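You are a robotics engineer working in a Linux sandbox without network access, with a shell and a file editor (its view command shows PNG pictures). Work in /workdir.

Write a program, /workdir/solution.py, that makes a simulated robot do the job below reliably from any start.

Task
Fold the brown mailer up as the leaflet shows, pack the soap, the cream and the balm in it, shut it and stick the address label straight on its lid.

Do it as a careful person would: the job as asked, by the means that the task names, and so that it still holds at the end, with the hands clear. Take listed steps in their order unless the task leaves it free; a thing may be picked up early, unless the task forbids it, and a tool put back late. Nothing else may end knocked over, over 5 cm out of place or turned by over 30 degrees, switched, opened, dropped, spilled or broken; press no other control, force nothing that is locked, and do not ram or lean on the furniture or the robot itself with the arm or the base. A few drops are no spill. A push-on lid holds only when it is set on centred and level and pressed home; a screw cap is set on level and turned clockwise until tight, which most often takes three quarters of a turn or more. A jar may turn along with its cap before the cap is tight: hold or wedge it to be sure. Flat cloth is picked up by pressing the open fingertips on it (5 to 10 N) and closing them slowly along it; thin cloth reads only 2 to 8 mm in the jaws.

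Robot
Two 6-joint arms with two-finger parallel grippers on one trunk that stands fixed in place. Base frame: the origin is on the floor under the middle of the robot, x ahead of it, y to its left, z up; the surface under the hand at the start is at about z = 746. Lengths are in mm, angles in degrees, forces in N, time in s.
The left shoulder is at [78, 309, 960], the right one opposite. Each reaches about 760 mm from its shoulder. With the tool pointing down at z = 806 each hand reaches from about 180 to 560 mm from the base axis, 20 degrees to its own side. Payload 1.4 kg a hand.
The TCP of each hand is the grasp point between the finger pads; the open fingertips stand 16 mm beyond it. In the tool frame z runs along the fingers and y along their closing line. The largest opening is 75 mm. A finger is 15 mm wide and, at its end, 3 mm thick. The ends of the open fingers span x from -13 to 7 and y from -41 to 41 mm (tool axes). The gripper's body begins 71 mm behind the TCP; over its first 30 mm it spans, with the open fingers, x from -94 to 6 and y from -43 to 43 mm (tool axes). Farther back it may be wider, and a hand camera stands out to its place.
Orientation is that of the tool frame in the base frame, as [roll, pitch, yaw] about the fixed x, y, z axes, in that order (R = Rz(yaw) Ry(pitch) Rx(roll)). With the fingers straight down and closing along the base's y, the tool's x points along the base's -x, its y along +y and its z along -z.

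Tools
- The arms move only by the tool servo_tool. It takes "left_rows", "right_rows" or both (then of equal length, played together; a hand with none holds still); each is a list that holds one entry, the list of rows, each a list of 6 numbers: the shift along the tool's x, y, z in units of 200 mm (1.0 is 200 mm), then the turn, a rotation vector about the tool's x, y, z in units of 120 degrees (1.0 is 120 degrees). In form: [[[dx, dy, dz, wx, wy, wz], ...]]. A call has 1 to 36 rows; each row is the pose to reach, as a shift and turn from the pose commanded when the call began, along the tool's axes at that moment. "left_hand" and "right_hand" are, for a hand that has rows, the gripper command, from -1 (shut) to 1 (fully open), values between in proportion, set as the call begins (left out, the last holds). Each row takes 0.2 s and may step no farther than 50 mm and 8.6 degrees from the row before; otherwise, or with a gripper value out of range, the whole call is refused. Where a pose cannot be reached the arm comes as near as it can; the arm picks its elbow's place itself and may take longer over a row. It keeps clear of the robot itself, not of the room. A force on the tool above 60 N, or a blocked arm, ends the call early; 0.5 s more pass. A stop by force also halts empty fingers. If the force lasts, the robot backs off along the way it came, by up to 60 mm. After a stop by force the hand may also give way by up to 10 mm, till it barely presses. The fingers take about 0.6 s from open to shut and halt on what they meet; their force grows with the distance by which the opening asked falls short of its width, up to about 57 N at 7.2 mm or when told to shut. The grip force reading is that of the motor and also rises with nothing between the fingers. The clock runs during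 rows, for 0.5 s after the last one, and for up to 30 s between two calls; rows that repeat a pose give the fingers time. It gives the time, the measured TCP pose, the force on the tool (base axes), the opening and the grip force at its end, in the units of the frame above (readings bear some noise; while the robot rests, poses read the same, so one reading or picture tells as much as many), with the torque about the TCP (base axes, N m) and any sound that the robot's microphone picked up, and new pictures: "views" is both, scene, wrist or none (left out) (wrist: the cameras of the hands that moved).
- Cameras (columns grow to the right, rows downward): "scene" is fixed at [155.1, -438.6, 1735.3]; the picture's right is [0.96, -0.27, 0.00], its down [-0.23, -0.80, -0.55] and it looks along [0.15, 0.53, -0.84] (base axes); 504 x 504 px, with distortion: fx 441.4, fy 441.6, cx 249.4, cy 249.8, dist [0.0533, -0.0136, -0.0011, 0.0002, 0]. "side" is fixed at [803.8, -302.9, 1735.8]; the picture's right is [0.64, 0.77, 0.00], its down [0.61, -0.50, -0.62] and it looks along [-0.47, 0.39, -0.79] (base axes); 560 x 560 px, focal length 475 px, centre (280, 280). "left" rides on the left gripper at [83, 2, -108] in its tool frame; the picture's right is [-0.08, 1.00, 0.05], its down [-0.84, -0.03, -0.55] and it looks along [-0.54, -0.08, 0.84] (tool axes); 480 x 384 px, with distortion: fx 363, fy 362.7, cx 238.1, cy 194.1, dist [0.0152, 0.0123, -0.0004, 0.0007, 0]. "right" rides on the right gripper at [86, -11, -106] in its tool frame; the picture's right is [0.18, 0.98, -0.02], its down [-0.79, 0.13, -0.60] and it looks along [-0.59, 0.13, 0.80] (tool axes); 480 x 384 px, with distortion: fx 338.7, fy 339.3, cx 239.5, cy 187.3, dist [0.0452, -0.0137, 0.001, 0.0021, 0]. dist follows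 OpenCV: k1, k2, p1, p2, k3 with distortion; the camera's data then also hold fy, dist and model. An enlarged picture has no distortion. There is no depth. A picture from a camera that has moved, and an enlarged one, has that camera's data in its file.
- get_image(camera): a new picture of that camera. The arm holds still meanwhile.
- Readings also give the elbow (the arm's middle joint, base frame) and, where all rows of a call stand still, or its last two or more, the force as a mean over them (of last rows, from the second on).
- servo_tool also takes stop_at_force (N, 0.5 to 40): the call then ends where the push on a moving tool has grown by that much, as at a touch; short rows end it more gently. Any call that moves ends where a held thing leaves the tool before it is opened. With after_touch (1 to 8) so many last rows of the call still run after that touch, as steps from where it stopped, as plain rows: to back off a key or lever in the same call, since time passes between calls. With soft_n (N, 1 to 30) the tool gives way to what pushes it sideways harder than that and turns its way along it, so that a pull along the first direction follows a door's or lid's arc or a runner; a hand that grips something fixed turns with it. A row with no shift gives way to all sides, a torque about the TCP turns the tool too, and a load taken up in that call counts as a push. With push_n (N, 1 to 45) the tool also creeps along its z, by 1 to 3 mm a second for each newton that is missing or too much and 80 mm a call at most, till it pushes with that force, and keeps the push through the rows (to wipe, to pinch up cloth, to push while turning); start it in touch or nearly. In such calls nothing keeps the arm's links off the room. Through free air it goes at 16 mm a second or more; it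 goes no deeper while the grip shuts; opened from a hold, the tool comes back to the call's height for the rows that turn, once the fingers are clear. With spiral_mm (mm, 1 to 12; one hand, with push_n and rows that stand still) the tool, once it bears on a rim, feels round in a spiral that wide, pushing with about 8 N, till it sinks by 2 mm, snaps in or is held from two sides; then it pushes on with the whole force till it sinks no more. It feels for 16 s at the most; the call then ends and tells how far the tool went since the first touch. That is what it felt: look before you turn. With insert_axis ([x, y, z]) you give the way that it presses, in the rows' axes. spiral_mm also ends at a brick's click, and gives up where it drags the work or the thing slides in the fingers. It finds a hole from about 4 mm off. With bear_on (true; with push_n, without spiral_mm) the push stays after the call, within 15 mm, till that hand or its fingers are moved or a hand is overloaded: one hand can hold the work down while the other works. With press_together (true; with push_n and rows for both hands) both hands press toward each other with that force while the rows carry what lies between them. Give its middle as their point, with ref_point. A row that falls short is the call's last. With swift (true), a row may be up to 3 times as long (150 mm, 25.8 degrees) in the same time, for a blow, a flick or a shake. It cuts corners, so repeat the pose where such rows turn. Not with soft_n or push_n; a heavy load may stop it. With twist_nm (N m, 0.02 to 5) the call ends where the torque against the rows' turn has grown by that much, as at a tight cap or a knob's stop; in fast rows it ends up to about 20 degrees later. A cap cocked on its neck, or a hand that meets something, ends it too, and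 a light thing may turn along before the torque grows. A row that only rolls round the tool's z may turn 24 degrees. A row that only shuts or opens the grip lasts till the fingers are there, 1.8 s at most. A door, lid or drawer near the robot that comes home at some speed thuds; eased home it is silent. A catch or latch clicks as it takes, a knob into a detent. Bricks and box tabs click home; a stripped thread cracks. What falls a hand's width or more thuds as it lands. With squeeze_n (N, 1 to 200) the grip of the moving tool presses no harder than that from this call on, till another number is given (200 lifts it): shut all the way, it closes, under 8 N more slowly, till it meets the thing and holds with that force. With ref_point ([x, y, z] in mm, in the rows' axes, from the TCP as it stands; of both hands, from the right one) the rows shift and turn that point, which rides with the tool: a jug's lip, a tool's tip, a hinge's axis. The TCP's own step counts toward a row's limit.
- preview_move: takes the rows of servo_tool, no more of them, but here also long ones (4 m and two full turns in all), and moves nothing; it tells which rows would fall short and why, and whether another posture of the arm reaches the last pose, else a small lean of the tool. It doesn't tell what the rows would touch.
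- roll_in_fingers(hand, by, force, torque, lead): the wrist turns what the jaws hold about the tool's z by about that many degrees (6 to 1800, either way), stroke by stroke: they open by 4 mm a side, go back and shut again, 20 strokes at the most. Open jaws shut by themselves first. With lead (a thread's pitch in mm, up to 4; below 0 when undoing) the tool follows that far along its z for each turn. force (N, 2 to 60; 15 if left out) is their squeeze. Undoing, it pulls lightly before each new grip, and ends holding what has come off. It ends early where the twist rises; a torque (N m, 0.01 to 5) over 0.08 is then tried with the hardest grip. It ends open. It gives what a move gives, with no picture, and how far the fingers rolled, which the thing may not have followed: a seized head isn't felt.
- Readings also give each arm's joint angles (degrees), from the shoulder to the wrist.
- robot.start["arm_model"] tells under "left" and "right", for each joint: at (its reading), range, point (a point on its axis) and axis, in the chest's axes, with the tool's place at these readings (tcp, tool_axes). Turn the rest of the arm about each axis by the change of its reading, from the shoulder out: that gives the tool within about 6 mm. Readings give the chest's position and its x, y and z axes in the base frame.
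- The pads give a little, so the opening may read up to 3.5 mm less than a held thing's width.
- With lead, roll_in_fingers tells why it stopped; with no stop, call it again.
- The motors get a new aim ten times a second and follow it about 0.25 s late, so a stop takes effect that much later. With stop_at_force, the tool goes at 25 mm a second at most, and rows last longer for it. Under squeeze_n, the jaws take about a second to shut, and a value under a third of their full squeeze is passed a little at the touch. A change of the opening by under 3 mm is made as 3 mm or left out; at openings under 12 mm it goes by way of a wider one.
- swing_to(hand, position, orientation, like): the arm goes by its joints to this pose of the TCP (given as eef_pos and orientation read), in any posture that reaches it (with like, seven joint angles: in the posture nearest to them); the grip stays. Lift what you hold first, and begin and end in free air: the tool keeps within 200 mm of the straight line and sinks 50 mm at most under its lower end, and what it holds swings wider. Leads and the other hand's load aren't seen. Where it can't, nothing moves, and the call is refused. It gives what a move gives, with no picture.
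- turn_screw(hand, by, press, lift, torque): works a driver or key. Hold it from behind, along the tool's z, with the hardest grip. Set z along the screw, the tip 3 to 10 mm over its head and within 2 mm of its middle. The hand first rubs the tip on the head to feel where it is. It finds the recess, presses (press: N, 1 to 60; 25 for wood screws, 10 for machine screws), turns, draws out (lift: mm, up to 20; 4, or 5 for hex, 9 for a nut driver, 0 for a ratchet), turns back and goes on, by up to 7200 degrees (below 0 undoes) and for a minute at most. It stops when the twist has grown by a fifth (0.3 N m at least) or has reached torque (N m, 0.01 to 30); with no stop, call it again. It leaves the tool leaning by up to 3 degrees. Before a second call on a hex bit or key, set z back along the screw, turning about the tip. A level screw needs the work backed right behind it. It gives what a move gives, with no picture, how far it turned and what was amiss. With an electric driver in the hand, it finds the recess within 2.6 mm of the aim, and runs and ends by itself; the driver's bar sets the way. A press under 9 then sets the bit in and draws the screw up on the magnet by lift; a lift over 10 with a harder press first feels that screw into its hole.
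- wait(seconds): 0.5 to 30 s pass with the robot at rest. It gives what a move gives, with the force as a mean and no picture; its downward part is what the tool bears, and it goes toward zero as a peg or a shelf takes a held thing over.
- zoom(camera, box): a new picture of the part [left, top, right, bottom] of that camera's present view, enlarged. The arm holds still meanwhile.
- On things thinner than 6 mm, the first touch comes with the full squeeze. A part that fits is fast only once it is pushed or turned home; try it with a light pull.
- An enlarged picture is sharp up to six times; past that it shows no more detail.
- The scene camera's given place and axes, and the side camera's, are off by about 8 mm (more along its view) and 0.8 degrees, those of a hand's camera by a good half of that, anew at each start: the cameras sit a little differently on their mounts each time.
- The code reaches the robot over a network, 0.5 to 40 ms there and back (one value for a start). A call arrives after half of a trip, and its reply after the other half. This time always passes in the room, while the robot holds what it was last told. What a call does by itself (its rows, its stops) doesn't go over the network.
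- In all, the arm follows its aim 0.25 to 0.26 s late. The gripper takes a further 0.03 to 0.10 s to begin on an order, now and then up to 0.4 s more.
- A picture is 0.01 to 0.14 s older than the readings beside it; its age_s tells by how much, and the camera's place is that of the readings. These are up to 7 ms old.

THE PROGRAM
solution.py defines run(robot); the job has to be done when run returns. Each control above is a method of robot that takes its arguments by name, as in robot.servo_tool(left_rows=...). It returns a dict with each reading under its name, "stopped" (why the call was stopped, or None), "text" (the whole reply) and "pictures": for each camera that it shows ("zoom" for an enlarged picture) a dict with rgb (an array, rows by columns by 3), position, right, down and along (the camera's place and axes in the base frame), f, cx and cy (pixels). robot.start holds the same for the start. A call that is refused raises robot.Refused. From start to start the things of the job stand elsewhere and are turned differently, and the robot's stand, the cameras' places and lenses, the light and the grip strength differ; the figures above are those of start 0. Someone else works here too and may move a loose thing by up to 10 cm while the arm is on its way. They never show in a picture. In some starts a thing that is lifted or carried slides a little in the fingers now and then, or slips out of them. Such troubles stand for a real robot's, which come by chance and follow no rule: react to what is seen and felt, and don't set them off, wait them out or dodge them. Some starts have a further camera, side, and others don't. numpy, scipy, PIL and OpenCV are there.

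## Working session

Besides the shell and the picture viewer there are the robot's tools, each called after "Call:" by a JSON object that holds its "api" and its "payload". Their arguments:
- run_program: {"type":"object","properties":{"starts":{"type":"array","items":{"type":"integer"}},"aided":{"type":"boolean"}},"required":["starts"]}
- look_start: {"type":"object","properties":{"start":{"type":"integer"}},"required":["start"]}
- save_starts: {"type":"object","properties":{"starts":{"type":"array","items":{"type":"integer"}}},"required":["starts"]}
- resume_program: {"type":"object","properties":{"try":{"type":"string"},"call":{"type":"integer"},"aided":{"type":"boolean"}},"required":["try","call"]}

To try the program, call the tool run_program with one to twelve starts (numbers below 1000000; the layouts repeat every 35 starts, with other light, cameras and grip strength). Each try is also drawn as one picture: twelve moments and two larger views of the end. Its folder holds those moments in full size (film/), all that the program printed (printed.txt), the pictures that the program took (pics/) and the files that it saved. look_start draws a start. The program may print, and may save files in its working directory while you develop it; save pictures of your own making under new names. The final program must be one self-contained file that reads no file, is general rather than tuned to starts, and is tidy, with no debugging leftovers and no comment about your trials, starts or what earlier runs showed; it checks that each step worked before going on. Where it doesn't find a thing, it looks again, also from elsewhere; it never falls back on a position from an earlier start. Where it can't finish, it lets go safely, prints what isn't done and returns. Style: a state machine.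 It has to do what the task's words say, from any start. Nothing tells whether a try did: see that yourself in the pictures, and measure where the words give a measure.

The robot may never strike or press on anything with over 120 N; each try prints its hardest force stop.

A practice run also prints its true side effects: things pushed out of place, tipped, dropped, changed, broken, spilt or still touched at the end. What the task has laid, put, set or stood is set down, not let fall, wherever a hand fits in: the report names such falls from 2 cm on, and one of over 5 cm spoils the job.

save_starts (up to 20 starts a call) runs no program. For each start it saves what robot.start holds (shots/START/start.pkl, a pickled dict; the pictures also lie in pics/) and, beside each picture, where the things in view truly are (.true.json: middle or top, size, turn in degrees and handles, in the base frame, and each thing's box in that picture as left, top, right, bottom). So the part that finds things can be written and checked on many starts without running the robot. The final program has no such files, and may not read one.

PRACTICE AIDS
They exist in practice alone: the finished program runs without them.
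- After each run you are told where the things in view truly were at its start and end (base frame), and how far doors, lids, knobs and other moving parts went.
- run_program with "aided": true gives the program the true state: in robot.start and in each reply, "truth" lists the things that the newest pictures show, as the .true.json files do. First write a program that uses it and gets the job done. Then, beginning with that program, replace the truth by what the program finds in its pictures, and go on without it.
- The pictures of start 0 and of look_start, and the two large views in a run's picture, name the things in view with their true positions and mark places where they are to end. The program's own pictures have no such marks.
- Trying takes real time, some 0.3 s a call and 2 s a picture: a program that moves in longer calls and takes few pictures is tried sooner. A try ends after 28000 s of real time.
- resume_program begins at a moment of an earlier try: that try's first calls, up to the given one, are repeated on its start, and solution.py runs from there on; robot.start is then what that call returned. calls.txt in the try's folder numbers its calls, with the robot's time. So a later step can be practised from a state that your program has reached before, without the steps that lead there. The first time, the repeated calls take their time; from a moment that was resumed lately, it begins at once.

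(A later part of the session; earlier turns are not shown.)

Call:
{"api": "resume_program", "payload": {"try": "082_start189", "call": 112, "aided": true}}

```text
start 189: the program ran to its end; ended at 296 s after 55 calls; force stops 0; side effects: order right side is still touched; order right inner is still touched; picture: runs/085_start189/film.png
truly, at the start (base frame, mm): brown mailer middle [425.0, -149.0, 749.0], turned -77.0 degrees; soap middle [388.0, 312.0, 762.0], turned 88.0 degrees; brown mailer inside top [429.0, -148.0, 750.0], turned -77.0 degrees; cream middle [442.0, 364.0, 762.0], turned -44.0 degrees; balm middle [515.0, 387.0, 763.0], turned 25.0 degrees; address label middle [381.0, -447.0, 823.0], turned -112.0 degrees; brown mailer front wall middle [340.0, -169.0, 749.0], turned to 0.0 degrees (shut 90.0, open 0.0); brown mailer left front ear middle [313.0, -52.0, 749.0], turned to -0.0 degrees (shut 90.0, open 0.0); brown mailer left inner wall middle [379.0, 45.0, 749.0], turned to 0.0 degrees (shut 90.0, open 0.0); brown mailer left outer wall middle [395.0, -23.0, 749.0], turned to -0.0 degrees (shut 90.0, open 0.0); brown mailer left wall top middle [387.0, 11.0, 749.0], turned to 0.0 degrees (shut 90.0, open 0.0); brown mailer right front ear middle [369.0, -286.0, 749.0], turned to -0.0 degrees (shut 90.0, open 0.0); brown mailer back wall middle [511.0, -129.0, 749.0], turned to -0.0 degrees (shut 90.0, open 0.0); brown mailer left back ear middle [482.0, -12.0, 749.0], turned to 0.0 degrees (shut 90.0, open 0.0); brown mailer right outer wall middle [455.0, -276.0, 749.0], turned to -0.0 degrees (shut 90.0, open 0.0); brown mailer right wall top middle [463.0, -309.0, 749.0], turned to 0.0 degrees (shut 90.0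, open 0.0)
truly, at the end (base frame, mm): brown mailer middle [396.0, -76.0, 749.0], turned -94.0 degrees; soap middle [388.0, 312.0, 762.0], turned 88.0 degrees; brown mailer inside top [400.0, -76.0, 750.0], turned -94.0 degrees; cream middle [442.0, 364.0, 762.0], turned -44.0 degrees; balm middle [515.0, 387.0, 763.0], turned 25.0 degrees; address label middle [381.0, -447.0, 823.0], turned -112.0 degrees; brown mailer right inner wall middle [383.0, -274.0, 749.0], turned to -0.3 degrees (shut 90.0, open 0.0); brown mailer right wall top middle [385.0, -240.0, 749.0], turned to 0.3 degrees (shut 90.0, open 0.0); brown mailer right outer wall middle [388.0, -205.0, 749.0], turned to -0.0 degrees (shut 90.0, open 0.0); brown mailer right back ear middle [451.0, -199.0, 779.0], turned to -13.7 degrees (shut 90.0, open 0.0); brown mailer right front ear middle [326.0, -191.0, 779.0], turned to -7.7 degrees (shut 90.0, open 0.0); brown mailer right lid wing middle [447.0, -189.0, 867.0], turned to 0.0 degrees (shut 90.0, open 0.0); brown mailer left lid wing middle [461.0, 31.0, 867.0], turned to 1.4 degrees (shut 90.0, open 0.0); brown mailer left front ear middle [342.0, 48.0, 779.0], turned to -7.7 degrees (shut 90.0, open 0.0); brown mailer tuck flap middle [454.0, -79.0, 950.0], turned to -0.0 degrees (shut 90.0, open 0.0); brown mailer lid middle [454.0, -79.0, 867.0], turned to 1.4 degrees (shut 90.0, open 0.0)
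truly, parts that move: brown mailer front wall turns from 90 (shut) to 0 (open) degrees: 0 at the start, 0 to 145.7 on the way, 85.7 at the end; brown mailer left front ear turns from 90 (shut) to 0 (open) degrees: -0 at the start, -20.9 to 0.1 on the way, -7.7 at the end; brown mailer left inner wall turns from 90 (shut) to 0 (open) degrees: 0 at the start, 0 to 16.5 on the way, 4.4 at the end; brown mailer left outer wall turns from 90 (shut) to 0 (open) degrees: -0 at the start, -0 to 8.9 on the way, -0 at the end; brown mailer left wall top turns from 90 (shut) to 0 (open) degrees: 0 at the start, 0 to 33.7 on the way, 14.9 at the end; brown mailer right front ear turns from 90 (shut) to 0 (open) degrees: -0 at the start, -20.9 to 0.4 on the way, -7.7 at the end; brown mailer back wall turns from 90 (shut) to 0 (open) degrees: -0 at the start, -0.3 to 149.7 on the way, 88.5 at the end; brown mailer left back ear turns from 90 (shut) to 0 (open) degrees: 0 at the start, -32 to 0 on the way, -13.7 at the end
```

Call:
{"api": "resume_program", "payload": {"try": "082_start189", "call": 141, "aided": true}}

```text
start 189: the program ran to its end; ended at 446 s after 108 calls; force stops 1, the hardest at 60 N; side effects: order right roll is still touched; order right inner is still touched; order right back ear is still touched; picture: runs/086_start189/film.png
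truly, at the start (base frame, mm): brown mailer middle [425.0, -149.0, 749.0], turned -77.0 degrees; soap middle [388.0, 312.0, 762.0], turned 88.0 degrees; brown mailer inside top [429.0, -148.0, 750.0], turned -77.0 degrees; cream middle [442.0, 364.0, 762.0], turned -44.0 degrees; balm middle [515.0, 387.0, 763.0], turned 25.0 degrees; address label middle [381.0, -447.0, 823.0], turned -112.0 degrees; brown mailer front wall middle [340.0, -169.0, 749.0], turned to 0.0 degrees (shut 90.0, open 0.0); brown mailer left front ear middle [313.0, -52.0, 749.0], turned to -0.0 degrees (shut 90.0, open 0.0); brown mailer left inner wall middle [379.0, 45.0, 749.0], turned to 0.0 degrees (shut 90.0, open 0.0); brown mailer left outer wall middle [395.0, -23.0, 749.0], turned to -0.0 degrees (shut 90.0, open 0.0); brown mailer left wall top middle [387.0, 11.0, 749.0], turned to 0.0 degrees (shut 90.0, open 0.0); brown mailer right front ear middle [369.0, -286.0, 749.0], turned to -0.0 degrees (shut 90.0, open 0.0); brown mailer back wall middle [511.0, -129.0, 749.0], turned to -0.0 degrees (shut 90.0, open 0.0); brown mailer left back ear middle [482.0, -12.0, 749.0], turned to 0.0 degrees (shut 90.0, open 0.0); brown mailer right outer wall middle [455.0, -276.0, 749.0], turned to -0.0 degrees (shut 90.0, open 0.0); brown mailer right wall top middle [463.0, -309.0, 749.0], turned to 0.0 degrees (shut 90.0, open 0.0)
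truly, at the end (base frame, mm): brown mailer middle [502.0, -113.0, 749.0], turned -126.0 degrees; soap middle [388.0, 312.0, 762.0], turned 88.0 degrees; brown mailer inside top [505.0, -115.0, 750.0], turned -126.0 degrees; cream middle [442.0, 364.0, 762.0], turned -44.0 degrees; balm middle [515.0, 387.0, 763.0], turned 25.0 degrees; address label middle [381.0, -447.0, 823.0], turned -112.0 degrees; brown mailer right inner wall middle [385.0, -274.0, 749.0], turned to 0.4 degrees (shut 90.0, open 0.0); brown mailer right wall top middle [405.0, -246.0, 749.0], turned to -0.4 degrees (shut 90.0, open 0.0); brown mailer right outer wall middle [425.0, -218.0, 749.0], turned to -0.0 degrees (shut 90.0, open 0.0); brown mailer right back ear middle [482.0, -246.0, 779.0], turned to -12.8 degrees (shut 90.0, open 0.0); brown mailer right front ear middle [381.0, -173.0, 779.0], turned to -11.6 degrees (shut 90.0, open 0.0); brown mailer right lid wing middle [484.0, -236.0, 867.0], turned to 0.0 degrees (shut 90.0, open 0.0); right drawer of the table middle [391.0, -388.0, 652.0], slid to 0.0 (shut 0.0, open 310.0); brown mailer left front ear middle [522.0, 20.0, 779.0], turned to -11.6 degrees (shut 90.0, open 0.0); brown mailer left lid wing middle [613.0, -57.0, 867.0], turned to 1.4 degrees (shut 90.0, open 0.0); label feeder middle [405.0, -456.0, 785.0], turned -112.0 degrees
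truly, parts that move: brown mailer front wall turns from 90 (shut) to 0 (open) degrees: 0 at the start, 0 to 148.6 on the way, 88.2 at the end; brown mailer left front ear turns from 90 (shut) to 0 (open) degrees: -0 at the start, -27.9 to 0.1 on the way, -11.6 at the end; brown mailer left inner wall turns from 90 (shut) to 0 (open) degrees: 0 at the start, 0 to 4.4 on the way, 4.1 at the end; brown mailer left outer wall turns from 90 (shut) to 0 (open) degrees: -0 at the start, -0 to 2.9 on the way, -0 at the end; brown mailer left wall top turns from 90 (shut) to 0 (open) degrees: 0 at the start, 0 to 15 on the way, 14.1 at the end; brown mailer right front ear turns from 90 (shut) to 0 (open) degrees: -0 at the start, -27.9 to 0.2 on the way, -11.6 at the end; brown mailer back wall turns from 90 (shut) to 0 (open) degrees: -0 at the start, -0.3 to 149.5 on the way, 88.9 at the end; brown mailer left back ear turns from 90 (shut) to 0 (open) degrees: 0 at the start, -30.9 to 7 on the way, -13.3 at the end
```

Call:
{"api": "resume_program", "payload": {"try": "082_start188", "call": 456, "aided": true}}

```text
start 188: the program ran to its end; ended at 953 s after 39 calls; force stops 0; side effects: none; picture: runs/087_start188/film.png
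truly, at the start (base frame, mm): brown mailer middle [460.0, -99.0, 757.0], turned -151.0 degrees; soap middle [492.0, 472.0, 770.0], turned -82.0 degrees; brown mailer inside top [462.0, -103.0, 758.0], turned -151.0 degrees; cream middle [463.0, 401.0, 770.0], turned 163.0 degrees; balm middle [428.0, 335.0, 770.0], turned 60.0 degrees; address label middle [416.0, -419.0, 831.0], turned -75.0 degrees; label feeder middle [441.0, -412.0, 793.0], turned -75.0 degrees; teal t-shirt middle [383.0, -616.0, 792.0], its own corners (two of the hem, then the upper outer ends) [[378.0, -695.0, 757.0], [371.0, -621.0, 757.0], [479.0, -572.0, 756.0], [298.0, -665.0, 756.0]], the middle of its top edge [401.0, -533.0, 760.0], 19% lying open; brown mailer right lid wing middle [448.0, -306.0, 757.0], turned to 0.0 degrees (shut 90.0, open 0.0); brown mailer right back ear middle [396.0, -233.0, 757.0], turned to 0.0 degrees (shut 90.0, open 0.0); brown mailer right inner wall middle [285.0, -195.0, 757.0], turned to 0.0 degrees (shut 90.0, open 0.0); brown mailer right wall top middle [315.0, -179.0, 757.0], turned to -0.0 degrees (shut 90.0, open 0.0); order board middle [463.0, 399.0, 758.0], turned -7.0 degrees; brown mailer right outer wall middle [346.0, -162.0, 757.0], turned to -0.0 degrees (shut 90.0, open 0.0); right drawer of the table middle [475.0, -324.0, 660.0], slid to 0.0 (shut 0.0, open 310.0); brown mailer lid middle [544.0, -252.0, 757.0], turned to -0.0 degrees (shut 90.0, open 0.0)
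truly, at the end (base frame, mm): brown mailer middle [388.0, 44.0, 757.0], turned -91.0 degrees; soap middle [377.0, 43.0, 785.0], turned 91.0 degrees; brown mailer inside top [392.0, 44.0, 758.0], turned -91.0 degrees; cream middle [403.0, 45.0, 767.0], turned 90.0 degrees; balm middle [364.0, 45.0, 767.0], turned -91.0 degrees; address label middle [416.0, -419.0, 831.0], turned -75.0 degrees; brown mailer right wall top middle [386.0, -51.0, 821.0], turned to 80.3 degrees (shut 90.0, open 0.0); brown mailer right front ear middle [354.0, -50.0, 787.0], turned to 89.5 degrees (shut 90.0, open 0.0); brown mailer right lid wing middle [387.0, -42.0, 794.0], turned to 90.8 degrees (shut 90.0, open 0.0); brown mailer right outer wall middle [386.0, -54.0, 789.0], turned to 89.6 degrees (shut 90.0, open 0.0); brown mailer right inner wall middle [386.0, -47.0, 790.0], turned to 98.9 degrees (shut 90.0, open 0.0); brown mailer right back ear middle [417.0, -51.0, 787.0], turned to 89.5 degrees (shut 90.0, open 0.0); brown mailer lid middle [388.0, 44.0, 818.0], turned to 91.5 degrees (shut 90.0, open 0.0); brown mailer front wall middle [331.0, 45.0, 788.0], turned to 89.4 degrees (shut 90.0, open 0.0); brown mailer tuck flap middle [334.0, 45.0, 787.0], turned to 88.1 degrees (shut 90.0, open 0.0); brown mailer back wall middle [444.0, 43.0, 789.0], turned to 90.9 degrees (shut 90.0, open 0.0)
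truly, parts that move: brown mailer right lid wing turns from 90 (shut) to 0 (open) degrees: 0 at the start, 0 to 156.2 on the way, 90.8 at the end; brown mailer right back ear turns from 90 (shut) to 0 (open) degrees: 0 at the start, -32.4 to 163.3 on the way, 89.5 at the end; brown mailer right inner wall turns from 90 (shut) to 0 (open) degrees: 0 at the start, -0.3 to 113.2 on the way, 98.9 at the end; brown mailer right wall top turns from 90 (shut) to 0 (open) degrees: -0 at the start, -0 to 99 on the way, 80.3 at the end; brown mailer right outer wall turns from 90 (shut) to 0 (open) degrees: -0 at the start, -0 to 90.6 on the way, 89.6 at the end; right drawer of the table slides from 0 (shut) to 310 (open) mm: 0 at the start, 0 to 0 on the way, 0 at the end; brown mailer lid turns from 90 (shut) to 0 (open) degrees: -0 at the start, -5.7 to 91.5 on the way, 91.5 at the end; brown mailer back wall turns from 90 (shut) to 0 (open) degrees: -0 at the start, -0.4 to 149.4 on the way, 90.9 at the end
```

Call:
{"api": "resume_program", "payload": {"try": "082_start190", "call": 438, "aided": true}}

```text
start 190: the program ran to its end; ended at 1006 s after 75 calls; force stops 0; side effects: order right roll is still touched; picture: runs/088_start190/film.png
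truly, at the start (base frame, mm): brown mailer middle [475.0, 45.0, 758.0], turned -72.0 degrees; soap middle [484.0, 372.0, 772.0], turned 83.0 degrees; brown mailer inside top [479.0, 46.0, 759.0], turned -72.0 degrees; cream middle [558.0, 443.0, 771.0], turned -29.0 degrees; balm middle [610.0, 507.0, 771.0], turned -12.0 degrees; address label middle [454.0, -439.0, 832.0], turned -91.0 degrees; brown mailer front wall middle [392.0, 18.0, 758.0], turned to 0.0 degrees (shut 90.0, open 0.0); brown mailer right front ear middle [429.0, -96.0, 758.0], turned to -0.0 degrees (shut 90.0, open 0.0); brown mailer left front ear middle [356.0, 133.0, 758.0], turned to -0.0 degrees (shut 90.0, open 0.0); brown mailer right outer wall middle [515.0, -79.0, 758.0], turned to -0.0 degrees (shut 90.0, open 0.0); brown mailer right wall top middle [526.0, -112.0, 758.0], turned to 0.0 degrees (shut 90.0, open 0.0); brown mailer left outer wall middle [436.0, 169.0, 758.0], turned to -0.0 degrees (shut 90.0, open 0.0); brown mailer right inner wall middle [536.0, -145.0, 758.0], turned to 0.0 degrees (shut 90.0, open 0.0); brown mailer left wall top middle [425.0, 202.0, 758.0], turned to 0.0 degrees (shut 90.0, open 0.0); brown mailer back wall middle [559.0, 72.0, 758.0], turned to -0.0 degrees (shut 90.0, open 0.0); brown mailer left inner wall middle [415.0, 235.0, 758.0], turned to 0.0 degrees (shut 90.0, open 0.0)
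truly, at the end (base frame, mm): brown mailer middle [419.0, 59.0, 758.0], turned -87.0 degrees; soap middle [417.0, 54.0, 787.0], turned -88.0 degrees; brown mailer inside top [423.0, 59.0, 759.0], turned -87.0 degrees; cream middle [443.0, 54.0, 768.0], turned -91.0 degrees; balm middle [404.0, 54.0, 768.0], turned -89.0 degrees; address label middle [454.0, -439.0, 832.0], turned -91.0 degrees; brown mailer right lid wing middle [422.0, -28.0, 839.0], turned to 91.2 degrees (shut 90.0, open 0.0); brown mailer right wall top middle [424.0, -35.0, 821.0], turned to 94.0 degrees (shut 90.0, open 0.0); brown mailer right outer wall middle [424.0, -39.0, 790.0], turned to 90.4 degrees (shut 90.0, open 0.0); brown mailer right inner wall middle [424.0, -32.0, 789.0], turned to 86.3 degrees (shut 90.0, open 0.0); brown mailer right front ear middle [393.0, -37.0, 788.0], turned to 90.1 degrees (shut 90.0, open 0.0); brown mailer right back ear middle [455.0, -34.0, 788.0], turned to 90.1 degrees (shut 90.0, open 0.0); brown mailer lid middle [433.0, 60.0, 856.0], turned to 49.6 degrees (shut 90.0, open 0.0); brown mailer front wall middle [363.0, 56.0, 789.0], turned to 90.6 degrees (shut 90.0, open 0.0); brown mailer tuck flap middle [364.0, 56.0, 887.0], turned to 48.1 degrees (shut 90.0, open 0.0); brown mailer back wall middle [476.0, 61.0, 790.0], turned to 90.5 degrees (shut 90.0, open 0.0)
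truly, parts that move: brown mailer front wall turns from 90 (shut) to 0 (open) degrees: 0 at the start, 0 to 147.4 on the way, 90.6 at the end; brown mailer right front ear turns from 90 (shut) to 0 (open) degrees: -0 at the start, -24 to 164.3 on the way, 90.1 at the end; brown mailer left front ear turns from 90 (shut) to 0 (open) degrees: -0 at the start, -24 to 165.7 on the way, 89.7 at the end; brown mailer right outer wall turns from 90 (shut) to 0 (open) degrees: -0 at the start, -2 to 90.6 on the way, 90.4 at the end; brown mailer right wall top turns from 90 (shut) to 0 (open) degrees: 0 at the start, -0.3 to 98.7 on the way, 94 at the end; brown mailer left outer wall turns from 90 (shut) to 0 (open) degrees: -0 at the start, -0 to 90.6 on the way, 89.6 at the end; brown mailer right inner wall turns from 90 (shut) to 0 (open) degrees: 0 at the start, 0 to 107.2 on the way, 86.3 at the end; brown mailer left wall top turns from 90 (shut) to 0 (open) degrees: 0 at the start, 0 to 98.7 on the way, 81.4 at the end
reopen: the left hand has no room for its move
reopen: the left hand has no room for its move
reopen: the left hand has no room for its move
```

```bash
cd /workdir; tools/nn 083_start187 'CHECKPOINT roll' 14 120; echo; tools/nn 084_start187 'CHECKPOINT roll' 16 120; echo; tools/nn 086_start189 'CHECKPOINT back' 50 170
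```

```text
235 == roll left 
237 lid l at [68.4 68.5 118.5] err [-0.1 -1.5 -1.7] F [2.4 -0.2 -0.3] w 0.0 Lback ear=96 Linner=7 Llid wing=7 Ltop=29 Rf
239 lid l at [102. 68.3 113.1] err [-0.4 -1.7 0.2] F [-8.2 0. 1.3] w 0.0 
243 look [-0.2 -0. -0.1] 85%/3 back 87(99) 2s
245 over l at [17.4 92.7 36.4] err [-10.4 8.8 -13.7] F [-2. 0.9 3.2] w 61.9 Lfront ear=95 Linner=30 Louter=90 Ltop=99 bo
249 shut l at [27.8 89.6 32.7] err [-0.1 -5.7 6.3] F [-2.5 0.6 2.4] w 20.0 Lback ear=93 Lfront ear=93 Linner=72 Ltop=90 
250 sheared l at [27.8 93.3 33.8] err [-0. 0.4 2.2] F [-1. -0.1 2.] w 14.0 Lback ear=89 Lfront ear=90 Linner=95 Ltop=76
252 shut l at [28.4 92.5 34.4] err [0.5 -2.8 7.9] F [-6.1 7.5 4.9] w 13.7 Linner=98 Ltop=73
253 sheared l at [27.8 94.9 36.7] err [-0. 2. 5.1] F [3.4 -7.9 2.2] w 10.3 Linner=110 Ltop=69 box[429, -72, 749] yaw7 ti
254 shut l at [28.1 95.3 34.8] err [0.2 -0. 8.3] F [-2.6 4.1 5.9] w 8.6 Linner=105 Ltop=76 box[428, -73, 748] yaw6 tilt1
256 !! {'heard': 'click, click'}
256 press l at [30.8 97. 33.1] err [2.9 1.7 5.7] F [-4.4 2.6 4.] w 9.4 Linner=101 Ltop=80 box[428, -73, 748] yaw6
262 == swap box[429, -73, 748] yaw6
262 wall 115 cpu 5

289 == roll left 
293 look [3.2 2.2 0.5] 87%/3 Louter 51(76) Ltop 61(40) Linner 55(35) LbackE 87(4) RfrontE -10(13) 7s
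296 took r at [-58.2 -39.8 39.6] err [-1.7 2.2 -0.7] F [-0.1 -0.6 0.6] w 2.3 Lfront ear=89 Linner=63 Rback ear=-19 Rfron
301 look [-1. -0.6 0.1] 85%/3 2s
303 over l at [29.9 76.5 58.5] err [1.9 6.4 -1.7] F [1.3 -0.8 -0.4] w 60.1 Lback ear=89 Llid wing=7 Louter=83 Ltop=52
307 shut l at [28.6 96.6 23.8] err [0.6 1.3 2.1] F [-0.6 0.4 -0.5] w 8.5 Linner=109 Louter=90 Ltop=72
309 press l at [29.6 97.8 23.5] err [1.6 2.5 0.8] F [-2.1 1.6 -1.4] w 9.2 
311 shut l at [30.4 97.5 24.9] err [2.4 2.2 3.2] F [-0.5 -0.5 1.9] w 8.5 Linner=106 Ltop=74
313 press l at [31.1 98.1 25.1] err [3.1 2.8 2.4] F [1. -1.2 -0.5] w 9.2 
315 shut l at [28.8 97.4 23.3] err [0.8 2.1 1.6] F [-0.8 -0.5 2.2] w 8.5 
317 press l at [29.9 98.4 23.5] err [1.9 3.1 0.8] F [0.7 -1. -1.6] w 9.2 Linner=103 Ltop=77
319 shut l at [29.6 98.2 22.9] err [1.6 2.9 1.2] F [-3. 2.2 1.6] w 8.5 
321 press l at [29.8 98.1 22.8] err [1.8 2.8 0.1] F [-1.9 0.2 2.] w 9.2 Linner=101 Ltop=79
323 shut l at [26.6 96.9 21.1] err [-1.4 1.6 -0.6] F [-1. 0.5 0.9] w 8.5 
325 !! {'heard': 'click, click'}
325 press l at [27.3 98.3 21.3] err [-0.7 3. -1.4] F [-0.8 0.9 -1.9] w 9.2 back=87 box[426, -70, 748] yaw7

141 == back 
141 folding place [1.4 420. -90.]
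141 slide left -30/16/120 0.46
142 slide right 120/8/180 0.29
145 slide [3. 1.1 0.] l at [-65.3 187.4 0.7] err [-24.3 3.5 -1.] F [-11. -0.1 -0.4] w 0.0 Linner=4 Ltop=15 box[340, -100, 749] yaw19
145 slide [1.9 1. 0.] r at [-91.8 -187.6 2.9] err [-31. -2. 2.2] F [-4.6 -0.3 3.] w 0.0 
146 slide [3. 3. 0.] l at [-59.8 188.7 1.5] err [-62.2 8.6 -0.2] F [-21.8 -2.7 -0.7] w 0.0 
146 slide [2.9 1.8 0.] r at [-70.8 -189.4 2.7] err [-14.1 -4.2 2.] F [-4.2 -0.6 3.6] w 0.0 
147 slide [1.2 1.4 0.] l at [42.5 185.9 3.2] err [18.3 8.6 1.5] F [0.6 -0.9 0.8] w 0.0 box[394, -97, 749] yaw1
147 slide [3. 2.6 0.] r at [-68.7 -188.5 2.2] err [-14.4 -4.2 1.5] F [-3.1 -0.3 5.3] w 0.0 
148 slide [-0.4 0.1 0.] l at [40.5 185.2 3.1] err [16.3 7.9 1.4] F [0.1 2.7 3.2] w 0.0 
148 slide [3. 3. 0.] r at [-68.4 -188.2 2.4] err [-14.1 -4. 1.7] F [-2.8 -1. 5.2] w 0.0 
154 look [5.2 4.1 -6.2] 90%/3 2s
160 back l at [15.7 44.5 45.3] err [-3. 6.5 5.4] F [-4.7 5.4 4.5] w 0.0 Lback ear=-2 Rback ear=-2 back=137 lid=2
172 back l at [96.2 59.9 128.9] err [-1.2 -0.1 -0.2] F [-7. -0.1 1.1] w 0.0 Lback ear=-13 Rback ear=-13 back=88
176 look [-0.6 0.3 0.1] 91%/3 back 89(99) LbackE -13(65) RbackE -13(21) 2s
176 folding place [1.4 420. -90.]
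176 == front 
179 front l at [-13.4 41.7 45.7] err [-9.8 15.7 10.1] F [-6.3 3.4 9.8] w 26.2 box[437, -91, 749] yaw-13 front=71
191 front l at [-63.3 26.8 83.2] err [0.2 0.8 -1.2] F [0.2 0.3 -1.2] w 26.0 box[457, -97, 749] yaw-21 front=38
195 lost 0.20
198 sought [470.5 -105.3] -13.37
202 look [63. 0.2 -21.4] 88%/3 front 37(81) LfrontE 0(52) RfrontE 0(30) 7s
205 front l at [-13.7 37.1 44.2] err [-10.1 11.1 8.5] F [-5.2 5.7 8.1] w 26.2 box[497, -113, 749] yaw-35 front=71
210 front 30 N 99 l at [-43.5 50.2 9.3] err [-39.9 24.2 -26.3] F [-11.1 3.3 27.9] w 28.2 
211 front 30 N 99 l at [-43.5 50.2 9.3] err [-39.9 24.2 -26.3] F [-10.3 3.3 28.1] w 28.2 front=26
212 front 30 N 99 l at [-43.5 50.2 9.3] err [-39.9 24.2 -26.3] F [-10.4 3.4 28.2] w 28.2 
213 front 30 N 98 l at [-43.5 50.3 9.2] err [-40. 24.3 -26.4] F [-10.1 3. 28.] w 28.2 
214 front 30 N 98 l at [-43.5 50.3 9.2] err [-40. 24.3 -26.4] F [-10.3 3. 28.] w 28.2 
215 front 30 N 95 l at [-43.6 50.3 9.1] err [-40.1 24.3 -26.5] F [-10.3 3.2 27.9] w 28.2 
216 !! {'stopped': 'stopped in row 3 (left hand): the held thing left the tool; the commanded pose is now the measured one'}
219 front l at [-58.7 24.3 83.6] err [4.8 -1.7 -0.9] F [1.4 -2.5 -0.6] w 26.5 box[502, -113, 749] yaw-36 front=39
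223 lost 0.25
226 sought [522.9 -126.9] -34.79
230 look [44.2 -14.8 -15.5] 85%/3 front 38(61) LfrontE -0(37) RfrontE 0(36) 6s
233 front l at [-11.2 22. 38.5] err [-7.6 -4. 2.9] F [1.8 -0.2 5.9] w 26.2 Lfront ear=-2 Rfront ear=-2 front=138
245 front l at [-59.7 23.8 83.7] err [3.8 -2.2 -0.8] F [-4.1 2.3 -1.3] w 26.0 Lfront ear=-12 Rfront ear=-12 front=88
249 look [0.4 -0.5 0.] 92%/3 front 88(99) LfrontE -12(60) RfrontE -11(45) 2s
249 == ear left back 
249 wall 389 cpu 25
```

```bash
cd /workdir && tools/nn 087_start188 'CHECKPOINT lid' 28 170; echo; tools/nn 088_start190 'CHECKPOINT lid' 34 170
```

```text
456 == lid 
459 swing 52 9 [0. 0. 0.] 0.2 r at [31.5 -0.5 199.9] err [-0.9 -0.5 -0.5] F [5.1 2.3 3.2] w 61.7 Lfront ear=90 Linner=100 Louter=90 Ltop=80 Rfront ear=90 Rinner=99 Rlid w
460 swing 64 14 [0.1 0. 0.] 0.2 r at [17.1 -0.7 185.] err [-0.7 -0.7 -0.9] F [-1.5 -2.2 0.5] w 61.7 lid=10 tuck flap=66
461 swing 77 15 [0.1 0.1 0.1] -0.6 r at [16.2 -0.8 173.9] err [-1. -0.8 0.4] F [4.5 3.9 4.1] w 61.7 Llid wing=90 tuck flap=78
465 swing 90 17 [0.2 0.2 0.1] -0.1 r at [14.8 -2.5 158.9] err [-1.1 -2.5 -2.6] F [-5. -2.2 0.3] w 61.7 Lback ear=90 Rback ear=90 back=91 lid=13 tuck flap=91
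466 swing 100 21 [0.3 0.4 0.3] -0.6 r at [11. -1.2 149.3] err [0.9 -1.2 -0.9] F [1.4 -1. 2.9] w 55.9 lid=15 tuck flap=102
469 look [1. 0.3 0.2] 74%/3 lid 16(54) tuck 101(29) WRONG Linner 87/100 1s
469 glance False lid=15 tuck flap=102
469 shallow -2.04
470 swing 101 28 [0.2 0.5 0.4] -2.3 r at [4.1 -1.4 143.5] err [5.9 -1.4 2.6] F [3. 1.6 4.] w 46.8 box[387, 50, 757] yaw0 lid=20 tuck flap=109
471 swing 103 35 [-0.2 0.6 0.1] -2.3 r at [-6.1 -1.3 135.7] err [5.3 -1.3 4.] F [2.5 0.7 4.2] w 47.0 lid=28
472 swing 106 42 [-0.7 0.7 -0.2] -2.3 r at [-13.6 -0.9 126.5] err [3.9 -0.9 5.4] F [-0.5 0.1 3.1] w 47.0 box[387, 51, 757] yaw0 lid=35
475 look [1.9 0.8 0.3] 70%/3 lid 35(23) tuck 108(33) WRONG Linner 87/100 1s
475 glance False lid=35 tuck flap=109
475 shallow -1.19
476 swing 111 48 [-1. 0.7 -0.6] -1.5 r at [-20. 0.5 115.9] err [1.3 0.5 5.2] F [0.6 0.1 3.4] w 47.0 Rtop=80 box[388, 53, 757] yaw-1 lid=43
477 swing 115 53 [-1.1 0.7 -1.] -0.2 r at [-24.1 1.7 104.9] err [-1.4 1.7 3.3] F [-2.1 -2.2 7.6] w 47.2 box[389, 54, 757] yaw-1 lid=50
478 swing 115 58 [-1. 0.6 -1.3] 0.8 r at [-27.6 1.9 95.9] err [-2.3 1.9 1.2] F [-2.1 -0.2 5.4] w 47.3 box[391, 54, 757] yaw-2 lid=56
479 swing 115 63 [-0.8 0.4 -1.4] 1.1 r at [-30.1 2. 87.6] err [-3.4 2. 0.1] F [-2. -0.8 5.] w 47.5 lid=62
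480 swing 100 67 [-0.5 0.3 -1.4] 1.0 r at [-31.5 2.2 87.] err [0.5 2.2 2.4] F [-1.1 0.4 3.7] w 47.5 
481 !! {'stopped': 'stopped in row 1 (right hand): the held thing left the tool; the commanded pose is now the measured one'}
482 swing 100 71 [-0.6 0.1 -1.6] 0.0 r at [-39.4 0.2 77.5] err [-5.2 0.2 -4.4] F [0.8 3.3 0.8] w 46.9 box[389, 50, 757] yaw-1 lid=72 tuck flap=102
483 swing 100 76 [-0.1 0.1 -1.2] 0.2 r at [-46.4 -4.9 68.] err [-7.8 -4.9 -11.2] F [-1.5 0.1 2.9] w 47.0 box[387, 44, 757] yaw-1 lid=82 tuck flap=97
484 swing 100 83 [0.5 0.4 -0.3] 0.2 r at [-47.2 -4.9 65.7] err [-6. -4.9 -9.] F [-1.3 -1.5 2.] w 46.9 lid=87 tuck flap=93
485 pressed r at [-48. -5.3 60.6] err [-4.6 -5.3 -6.1] F [-2.5 -0.7 6.3] w 46.8 box[387, 43, 757] yaw-1 lid=92 tuck flap=88
485 lid=92 tuck flap=88
486 pressed r at [-48.9 -6.3 57.8] err [-5.6 -6.3 -5.4] F [-3. -3.2 14.7] w 46.8 
486 lid=92 tuck flap=88

438 == lid 
441 swing 52 9 [0. 0. 0.] 0.3 r at [29.5 0.4 197.5] err [0.3 0.4 -1.1] F [-3.5 -2.1 -1.5] w 61.6 Lfront ear=90 Linner=98 Louter=90 Ltop=81 Rfront ear=90 Rinner=98 Rlid wi
442 swing 64 14 [-0. -0. 0.1] 0.3 r at [17.2 0.7 185.6] err [2.1 0.7 1.8] F [1.6 0.8 2.3] w 61.7 lid=13 tuck flap=65
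443 swing 77 15 [-0.2 -0.1 -0.1] 0.3 r at [14.1 0.1 172.5] err [-1.2 0.1 0.1] F [0.5 0.5 4.3] w 61.7 Llid wing=91 lid=15 tuck flap=77
447 swing 90 17 [-0.1 -0.1 -0.1] -0.2 r at [10.1 0. 160.5] err [-4.9 0. 0.1] F [-1.1 -0.1 3.8] w 61.7 Lback ear=90 Rback ear=90 back=91 box[404, 40, 758] yaw0 lid=25
448 swing 100 21 [0.3 -0.1 -0.1] 1.1 r at [-1.7 0.6 149.1] err [-9.1 0.6 0.1] F [-3. -2.5 3.6] w 56.0 box[405, 40, 758] yaw0 lid=34
451 look [1.8 -1.5 0.2] 73%/3 lid 34(19) tuck 76(7) 1s
451 glance True lid=34 tuck flap=77
452 swing 101 28 [1. -0.1 -0.1] 1.5 r at [-12.5 -0.5 140.6] err [-6.7 -0.5 -0.8] F [-1.1 0. 4.8] w 47.2 box[406, 40, 758] yaw0 lid=41 tuck flap=79
453 swing 103 35 [1.6 -0.1 -0.] 1.8 r at [-20.6 -0.3 131.] err [-6.8 -0.3 -1.] F [-0.7 0.9 3.2] w 47.2 box[407, 40, 758] yaw0 lid=49
454 swing 106 42 [2.1 -0.1 0.1] 3.6 r at [-28.8 0.6 117.6] err [-7.3 0.6 -3.7] F [-1.2 3. 2.5] w 47.2 box[409, 41, 758] yaw-1 lid=58
457 look [2.7 -0.7 -0.7] 69%/3 UNSOUND lid 57(35) tuck 79(9) 2s
457 glance True lid=58 tuck flap=79
458 swing 111 48 [2.7 -0.1 0.4] 7.1 r at [-33.9 -0.9 104.3] err [-8.1 -0.9 -5.9] F [-3.3 0.1 2.5] w 47.2 Rtop=81 box[413, 40, 758] yaw1 lid=65
459 swing 115 53 [3. -0. 0.8] 8.5 r at [-35.3 -1.2 91.6] err [-10.6 -1.2 -9.3] F [-5. -0.1 3.3] w 47.3 box[415, 40, 758] yaw1 lid=72 tuck flap=82
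460 swing 115 58 [3. 0.1 1.6] 9.9 r at [-35. 0.2 86.5] err [-7.4 0.2 -7.3] F [-6.4 -1.3 3.1] w 47.3 box[417, 41, 758] yaw0 lid=75 tuck flap=86
461 swing 115 63 [3. 0.1 2.2] 12.2 r at [-36.6 4.9 85.9] err [-5.9 4.9 -0.6] F [-6.3 -0.2 2.] w 47.3 box[419, 43, 758] yaw-2
462 swing 100 67 [3. -0.3 2.2] 12.3 r at [-37.1 4.6 85.8] err [-3.1 4.6 2.3] F [-4.8 -0.1 4.7] w 47.3 
463 swing 100 71 [3. -0.7 2.] 11.5 r at [-39.5 3.1 81.4] err [-3.2 3.1 0.6] F [-2.8 2.9 -1.1] w 47.2 box[418, 42, 758] yaw-1 lid=78 tuck flap=81
464 swing 100 76 [3. -0.9 2.] 9.3 r at [-41.2 -2.4 76.3] err [-3. -2.4 -1.6] F [-4.1 -0.5 0.8] w 47.0 box[416, 40, 758] yaw2 lid=80 tuck flap=71
465 swing 100 83 [3. -0.8 2.1] 8.5 r at [-39.5 -1.5 75.8] err [2.8 -1.5 2.5] F [-3.4 -1.1 1.8] w 47.2 box[415, 40, 758] yaw2 tuck flap=62
466 pressed r at [-43. 1.7 69.6] err [0.9 1.7 4.4] F [-1. -0.5 6.3] w 47.0 box[411, 40, 758] yaw3 front=91 lid=86 tuck flap=48
466 lid=86 tuck flap=48
467 pressed r at [-44.4 4.8 67.3] err [-0.6 4.8 5.6] F [-2. -2.1 13.8] w 47.5 
467 lid=86 tuck flap=48
471 off r at [-44.8 2.5 131.5] err [-1. 2.5 -0.2] F [1. 0.2 -2.] w 47.0 box[417, 41, 758] yaw3 lid=54
471 lid=54 tuck flap=48
476 look [5. -0.5 2.5] 81%/3 lid 54(81) tuck 48(59) 2s
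476 == reopen Router=90 box[416, 41, 758] yaw3
479 no room at 2 1.41 1.41
479 FAILURE the left hand has no room for its move ['state_reopen', 'raise_lid', 'plan']
488 == reopen box[416, 49, 758] yaw2
492 look [-0.1 8.2 -0.8] 78%/3 2s
495 no room at 2 1.87 1.87
```

```bash
cd /workdir
cat src/f_moves.py; grep -n "wing\|tuck" src/b_card.py; tools/nn 085_start189 'CHECKPOINT prop' 20 150
```

```text
from e_survey import *  # DEV


# ---------------------------------------------------------------- planned moves

class Stop:
    """A place for the fingertips, on a face with this normal, while the mailer has these angles."""

    def __init__(self, point, normal, angles, skip=(), lean=180):
        self.point, self.normal, self.angles, self.skip, self.lean = point, normal, angles, skip, lean

    def poses(self, turns, spot=TIP):
        reach = np.abs(self.normal @ turns) @ vec(6.1, 1.9, 0)
        return poses_at(self.point + reach[:, None] * self.normal, turns, spot)


def fork(rim, way, opening, tilt, lean=0.0, out=0.0, up=0.0, depth=0.0):
    """Tool pose astride an edge, which lies so deep on the outer finger's pad. At tilt 90 the fingers
    run along the panel; way tells on which side the camera is."""
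    r = rot(EX, -tilt) @ rot(EY, lean) @ leaning(0, 0, 180 if way > 0 else 0)
    return rim @ frame(r, vec(0, out, up) - r @ vec(0, way * opening / 2, TIP[2] - depth))


class Mover(Bench):
    """Moves whose hand orientation is chosen by the room there is."""

    def strain(self, hand, poses, angles, opening=0.0, skip=(), mate=True, push=np.zeros(3)):
        """Per pose: 0 with ample room, 1 where the arm just touches something or a joint is at its end."""
        arm, poses = self.arms[hand], np.asarray(poses)
        q = arm.posture(poses)[0]
        cost = np.maximum((18 - arm.chain.margin(q)) / 14, (34 - q[:, 2]) / 22)
        cost = np.maximum(cost, (16 - plate_gap(arm, q, opening, push)) / 13)
        near = np.flatnonzero(cost < 1)
        cost[cost >= 1] += 3
        if not len(near):
            return cost
        centres, radii, _ = body_spheres(arm, poses[near], opening)
        want = np.full(len(radii), 20.0)
        spheres = hand_spheres(opening)
        want[:len(spheres)] = np.clip(0.2 * np.hypot(spheres[:, 0], spheres[:, 2] - TIP[2]), 0, 20)
        free = centres[..., 2].copy()
        low = free - radii < 250
        lying = [n for n, t in folded(angles).items() if t[2, 2] > 0.999 and t[2, 3] < 1]
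        free[low] = np.minimum(free[low], card_distance(centres[low], self.place, angles, lying + list(skip)))
        for place, half in self.boxes():
            free = np.minimum(free, box_distance(centres, place, half) - 4)
        lack = ((want - free + radii) / (want + 2.5)).max(-1)
        if mate:
            theirs = self.arms[other(hand)]
            there, their_radii, _ = body_spheres(theirs, theirs.goal, theirs.opening)
            big, bigger = radii > 3, their_radii > 3
            apart = sphere_gap(centres[:, big], radii[big], there[bigger], their_radii[bigger])
            lack = np.maximum(lack, (40 - apart) / 26)
        cost[near] = np.maximum(cost[near], lack)
        return np.maximum(cost, 0)

    def plan(self, hand, stops, liking=None, opening=0.0, spot=TIP, turns=None, mate=True):
        """One tool pose per stop, with much room and little turning from one to the next."""
        turns = self.place[:3, :3] @ (LEANINGS if turns is None else turns)
        extra = np.zeros(len(turns)) if liking is None else liking(turns)
        trail, total = [], None
        for stop in stops:
            poses = stop.poses(turns, spot)
            strain = self.strain(hand, poses, stop.angles, opening, stop.skip, mate)
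            good = np.flatnonzero((strain < 1.4) & (-turns[:, 2, 2] >= math.cos(math.radians(stop.lean))))
            if not len(good):
                note("no room at", len(trail), strain.min(), self.strain(hand, poses, stop.angles, opening, stop.skip, False).min())  # TRACE
                raise Failure(f"the {hand} hand has no room for its move")
            q = self.arms[hand].posture(poses[good])[0]
            cost, before = 2 * strain[good] ** 2 / (1.5 - strain[good]) + extra[good], None
            if trail:
                turn = turn_between(turns[good], trail[-1][0][:, :3, :3])
                step = turn / 150 + (turn / 50) ** 2 + 1e3 * (turn > 36)
                step += total + 1e3 * (np.abs(q[:, None, 5] - trail[-1][1][:, 5]) > 70)
                before = step.argmin(1)
                cost = cost + step.min(1)
            total = cost
            trail.append((poses[good], q, before, strain[good]))
        if total.min() > 1e3:
            raise Failure(f"the {hand} hand has no room for its move")
        i, path, worst = total.argmin(), [], []
        for poses, _, before, strain in trail[::-1]:
            path.append(poses[i])
            worst.append(strain[i])  # TRACE
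            i = None if before is None else before[i]
        note("plan", hand, [lean_of(inv(self.place) @ p) for p in path[::-1]], np.array(worst[::-1]))  # TRACE
        return path[::-1]

    def choose(self, hand, options, stages, mate=True, skip=()):
        """The option whose poses have most room. Each stage is (pose of an option, angles, opening)."""
        strains = np.array([self.strain(hand, [pose(*o) for _, o in options], angles, opening, skip, mate)
                            for pose, angles, opening in stages])
        worst = strains.max(0)
        best = np.argmin(worst ** 2 + 0.2 * strains.mean(0) + 5 * (worst >= 1) + [cost for cost, _ in options])
        note("choose", hand, options[best][1], strains[:, best])  # TRACE
        if worst[best] >= 0.8: k = stages[strains[:, best].argmax()]; "MOCK" in globals() and draw(self, {hand: k[0](*options[best][1])}, k[1], {hand: k[2]}); note(why(self, hand, k[0](*options[best][1]), k[1], k[2], skip))  # TRACE
        if worst[best] >= 1.3:
            raise Failure(f"the {hand} hand has no room for its move")
        return options[best][1]

    def lookout(self, hand, points, way, distance):
        """A pose from which the hand's camera sees the points clear of the fingers, from about this way and distance."""
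        arm = self.arms[hand]
        eye = arm.eye()
        sight = eye[:3, :3] @ unit(vec(0, -0.2, 1))
        off = np.degrees(np.arccos(np.clip(-(LEANINGS @ sight) @ unit(way), -1, 1)))
        turns, off = LEANINGS[off < 50], off[off < 50]
        scales, middle = (1, 0.8, 1.3), (points.min(0) + points.max(0)) / 2
        poses = np.vstack([poses_at(middle, turns, eye[:3, 3] + k * distance * sight) for k in scales])
        q = arm.posture(poses)[0]
        cost = np.concatenate([(off / 20) ** 2 + 3 * abs(k - 1) for k in scales])
        cost += np.linalg.norm((q - arm.q) * LEVER, axis=1) / 500 + 1e3 * ((arm.chain.margin(q) < 6) | (q[:, 2] < 20))
        eyes, tip = poses @ eye, apply(inv(eye), TIP)
        x, y, z = np.moveaxis((points - eyes[:, None, :3, 3]) @ eyes[:, :3, :3], -1, 0)
        behind_fingers = np.abs(x / z - tip[0] / tip[2]) < 0.05 + 0.75 * (y / z - tip[1] / tip[2])
        cost += 6 * ((np.abs(x) > 0.62 * z) | (np.abs(y) > 0.49 * z) | behind_fingers).mean(1)
        for part in np.array_split(np.argsort(cost)[:600], 10):
            good = part[(self.room(hand, poses[part], arm.opening).min(-1) > 25) & (cost[part] < 1e3)]
            if len(good):
                return poses[good[0]]
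        raise Failure(f"the {hand} hand has no room to look")

    def panel(self, name, angles=None):
        return self.place @ folded(self.angles if angles is None else angles)[name]

    def face(self, panel, point, angles=None):
        """Where a point of a panel lies, and the normal of the panel's inner face."""
        t = self.panel(panel, angles)
        return apply(t, point), t[:3, 2]

    def rim(self, panel, point, heading, angles=None):
        """A frame on a panel's edge: x along the edge, y outward, z off the inner face."""
        return self.panel(panel, angles) @ placed(*point, heading - 90)

    def shape(self, changes):
        return {**self.angles, **changes}

    def hold(self, hand, u, spots, force, shapes=(), opening=0.0, height=THICK):
        """Press the mailer on the table at one of these spots across it, clear of the shapes that it is to take.

        Open fingers keep it from turning.
        """
        outboard = abs(spots[0]) > WIDTH
        if outboard:
            self.angles.update({f"{hand} {part}": 0.0 for part in ("outer", "top", "inner")})
        turns = self.place[:3, :3] @ (STANCES if opening else LEANINGS[LEANINGS[:, 2, 2] < -0.7])
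        poses = np.vstack([Stop(apply(self.place, (u, v, height)), EZ, self.angles).poses(turns) for v in spots])
        strain = np.max([self.strain(hand, poses, self.shape(a), opening, (), False, -force * EZ)
                         for a in shapes or [{}]], 0)
        centres, radii, _ = body_spheres(self.arms[hand], poses, opening)
        across = (radii - SIGN[hand] * apply(inv(self.place), centres)[..., 1]).max(1)
        cost = 3 * strain ** 2 + across / 60 + 2 * (1 + poses[:, 2, 2])
        pose = poses[cost.argmin()]
        note("hold", hand, lean_of(inv(self.place) @ pose), strain[cost.argmin()])  # TRACE
        if strain[cost.argmin()] >= 0.9: note(why(self, hand, pose, self.shape((shapes or [{}])[-1]), opening)); "MOCK" in globals() and draw(self, {hand: pose}, self.shape((shapes or [{}])[-1]), {hand: opening})  # TRACE
        if strain[cost.argmin()] >= 1.3:
            raise Failure(f"the {hand} hand has no room to hold the mailer")
        raised = math.tan(math.radians(self.angles["bottom" if u > -DEPTH else "front"])) * abs(u + DEPTH)
        self.release(hand)
        self.go(hand, shifted(pose, (20 + raised) * EZ), opening, [shifted(pose, 0.7 * raised * EZ)], 40)
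        self.holds[hand] = "flap" if outboard else "face"
        self.shove(hand, [pose], [-force / 2 * EZ], 20)
        self.rig.press(hand, -force * EZ)

    def slide(self, nook, outward, places, opposite=(-1, -1, 1)):
        """Close two fingertips in on the mailer, at this point and its opposite, and slide it through these places."""
        stages = [self.place]
        for place in places:
            a, n = stages[-1], steps_between(stages[-1], place, 7, 2.0)
            stages += [blend(a, place, (i + 1) / n) for i in range(n)]
        stages = [blend(*stages[:2], k) for k in (0, 0.15, 0.5)] + stages[1:] + stages[-1:] * 2
        paths, pushes, clear, down = {}, {}, {}, 1.7 * (nook[2] == 0)
        for hand, s in SIGN.items():
            turns = np.array([leaning(h, t, 180 - s * k) for t in (0, 8, 16, 24, 32)
                              for h in range(0, 360 if t else 1, 30) for k in (0, 30, 60, 90)])
            middle, flip = stages[len(stages) // 2][:3, :3], np.maximum(opposite, s)

            def at(place, out=0.0):
                point = apply(place, (nook + out * (outward + 30 * EZ)) * flip)
                return Stop(point, EZ, self.angles).poses(place[:3, :3] @ middle.T @ turns)

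            checks = [at(p) for p in stages[::4]] + [at(stages[0], 1), at(stages[-1], 1)]
            strain = np.max([self.strain(hand, poses, self.angles, 0, PANELS if i else (), False)
                             for i, poses in enumerate(checks)], 0)
            best = np.argmin(3 * strain ** 2 + 8 * turns[:, 2, 2] + turns[:, 0, 0] / 2)
            note("slide", hand, lean_of(turns[best]), strain[best])  # TRACE
            if strain[best] >= 1.3:
                raise Failure(f"the {hand} hand has no room to slide the mailer")
            path = paths[hand] = [at(p)[best] for p in stages]
            drags = [unit(b[:3, 3] - a[:3, 3] + 3 * EZ) * vec(1, 1, 0) for a, b in zip(path, path[1:])]
            pushes[hand] = np.array([down * (drag - EZ) - (0.5 if down else 2.5) * p[:3, :3] @ unit(flip * outward)
                                     for drag, p in zip(drags, stages)])
            clear[hand] = [shifted(path[i], stages[i][:3, :3] @ (flip * outward)) for i in (0, -1)]
            self.go(hand, shifted(clear[hand][0], 20 * EZ), 0, clear[hand][:1], 40)
        self.rig.play({h: clear[h][:1] + through(clear[h][0], paths[h][:1], 25) for h in HANDS}, None,
                      {h: np.linspace(-down * EZ, pushes[h][0] + down / 4 * EZ, 5) for h in HANDS})
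        count, extra = len(stages) - 1, {hand: np.zeros(3) for hand in HANDS}
        for rows in np.array_split(np.arange(count - 1), math.ceil(count / 4)) + [[count - 1]]:
            self.rig.play({h: [paths[h][i + 1] for i in rows] for h in HANDS}, None, {h: pushes[h][rows] + extra[h] for h in HANDS})
            extra = {h: np.clip(extra[h] + 0.5 * self.arms[h].lag() * vec(1, 1, 0), -3, 3) for h in HANDS}
            for h in paths: st(self, "slide %s" % extra[h], h)  # TRACE
        self.place = stages[-1]
        self.rig.play({h: [shifted(blend(paths[h][-1], clear[h][1], k), 30 * k * k * EZ) for k in (0, 0.3, 0.6, 1)] for h in HANDS})

    def lift_off(self, hand, height=25):
        self.rig.press(hand, np.zeros(3), 2)
        self.rig.line(hand, [shifted(self.arms[hand].goal, height * EZ)], 60)

    def release(self, hand):
        """End this hand's hold on the mailer, if it has one."""
        hold = self.holds.pop(hand, None)
        if hold in ("face", "flap"):
            self.lift_off(hand, 14)
        elif hold:
            self.rig.press(hand, np.zeros(3), 1)
            self.rig.grip(hand, 30, 2)
            self.rig.line(hand, [shifted(self.arms[hand].goal, (HEIGHT + 16 - self.arms[hand].tip[2]) * EZ)])

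    def shove(self, hand, poses, pushes, speed=60, grip=None):
        """Go through the poses while the fingertips exert the push that belongs to each."""
        arm = self.arms[hand]
        if DEV.get("step") and len(poses) > 2: return [(self.shove(hand, [p], [f], speed, grip), st(self, "step", hand, DEV["step"](arm))) for p, f in zip(poses, pushes)]  # TRACE
        path, forces = [arm.goal], [arm.push]
        for pose, push in zip(poses, pushes):
            leg = through(path[-1], [pose], speed)
            path += leg
            forces += list(np.linspace(forces[-1], push, len(leg) + 1)[1:])
        self.rig.play({hand: path[1:]}, None if grip is None else {hand: grip}, {hand: forces[1:]})

    def guide(self, hand, poses, pushes, speed=40, extra=np.zeros(3)):
        """Shove through the poses one by one, and add to the pushes what it takes to keep up."""
        for pose, push in zip(poses, pushes):
            self.shove(hand, [pose], [push + extra], speed)
            extra = np.clip(extra + 0.6 * self.arms[hand].lag(), -2.5, 2.5)
            st(self, "guide %s" % extra, hand)  # TRACE
        return extra
67:        "tuck": Panel("lid", (TUCK_AT, 0), -EY, both(
85:            ("wing", "lid", WING_AT, [(121.4, WING_AT, 1), (123.9, 98, 1), (130.6, 110, 1), (141.2, 122.2, 1),
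97:    """Pose of each panel in the mailer frame. Bottom and front wall both swing up from the table, about one crease."""
112 == prop 
119 raised l at [50.7 79.5 88.8] err [-0. 1.5 -6.3] F [4.6 0.6 -0.8] w 0.0 Linner=4 Llid wing=2 Ltop=15 back=105 box[399, -72, 749] yaw-3 front=27 lid
123 let go l at [129.1 79.8 59.8] err [-0.1 1.8 -1.] F [-3. -1. 0.3] w 0.0 back=53 box[389, -77, 749] yaw-2 lid=1
127 look [-5.6 -10.7 -4.5] 90%/3 bottom 0(99) front 27(99) back 54(93) 2s
127 == back 
127 folding place [1.4 420. -90.]
132 back l at [17.7 43.9 44.2] err [-1.1 5.9 4.2] F [-5.7 5.7 4.4] w 0.0 Lback ear=-2 Rback ear=-3 back=137
144 back l at [97.3 61.2 126.8] err [-0.8 1.2 -2.] F [-5.5 -1. 0.2] w 0.0 Lback ear=-14 Rback ear=-14 back=89
148 look [-0. 0.7 0.] 91%/3 back 89(99) LbackE -13(61) RbackE -14(14) 2s
148 folding place [1.4 420. -90.]
148 == front 
151 front l at [-5.4 28.6 39.6] err [-1.8 2.6 3.9] F [-4.3 1.8 6.9] w 26.0 Rfront ear=-2 box[396, -76, 749] yaw-4 front=136
163 front l at [-64.4 27.3 84.] err [-0.9 1.3 -0.4] F [1.2 -0.3 -1.2] w 26.0 Lfront ear=-8 Rfront ear=-8 front=86
167 look [7. 1.2 -1.9] 91%/3 front 86(99) LfrontE -8(65) RfrontE -7(32) 2s
167 == ear left back 
167 wall 219 cpu 12
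```

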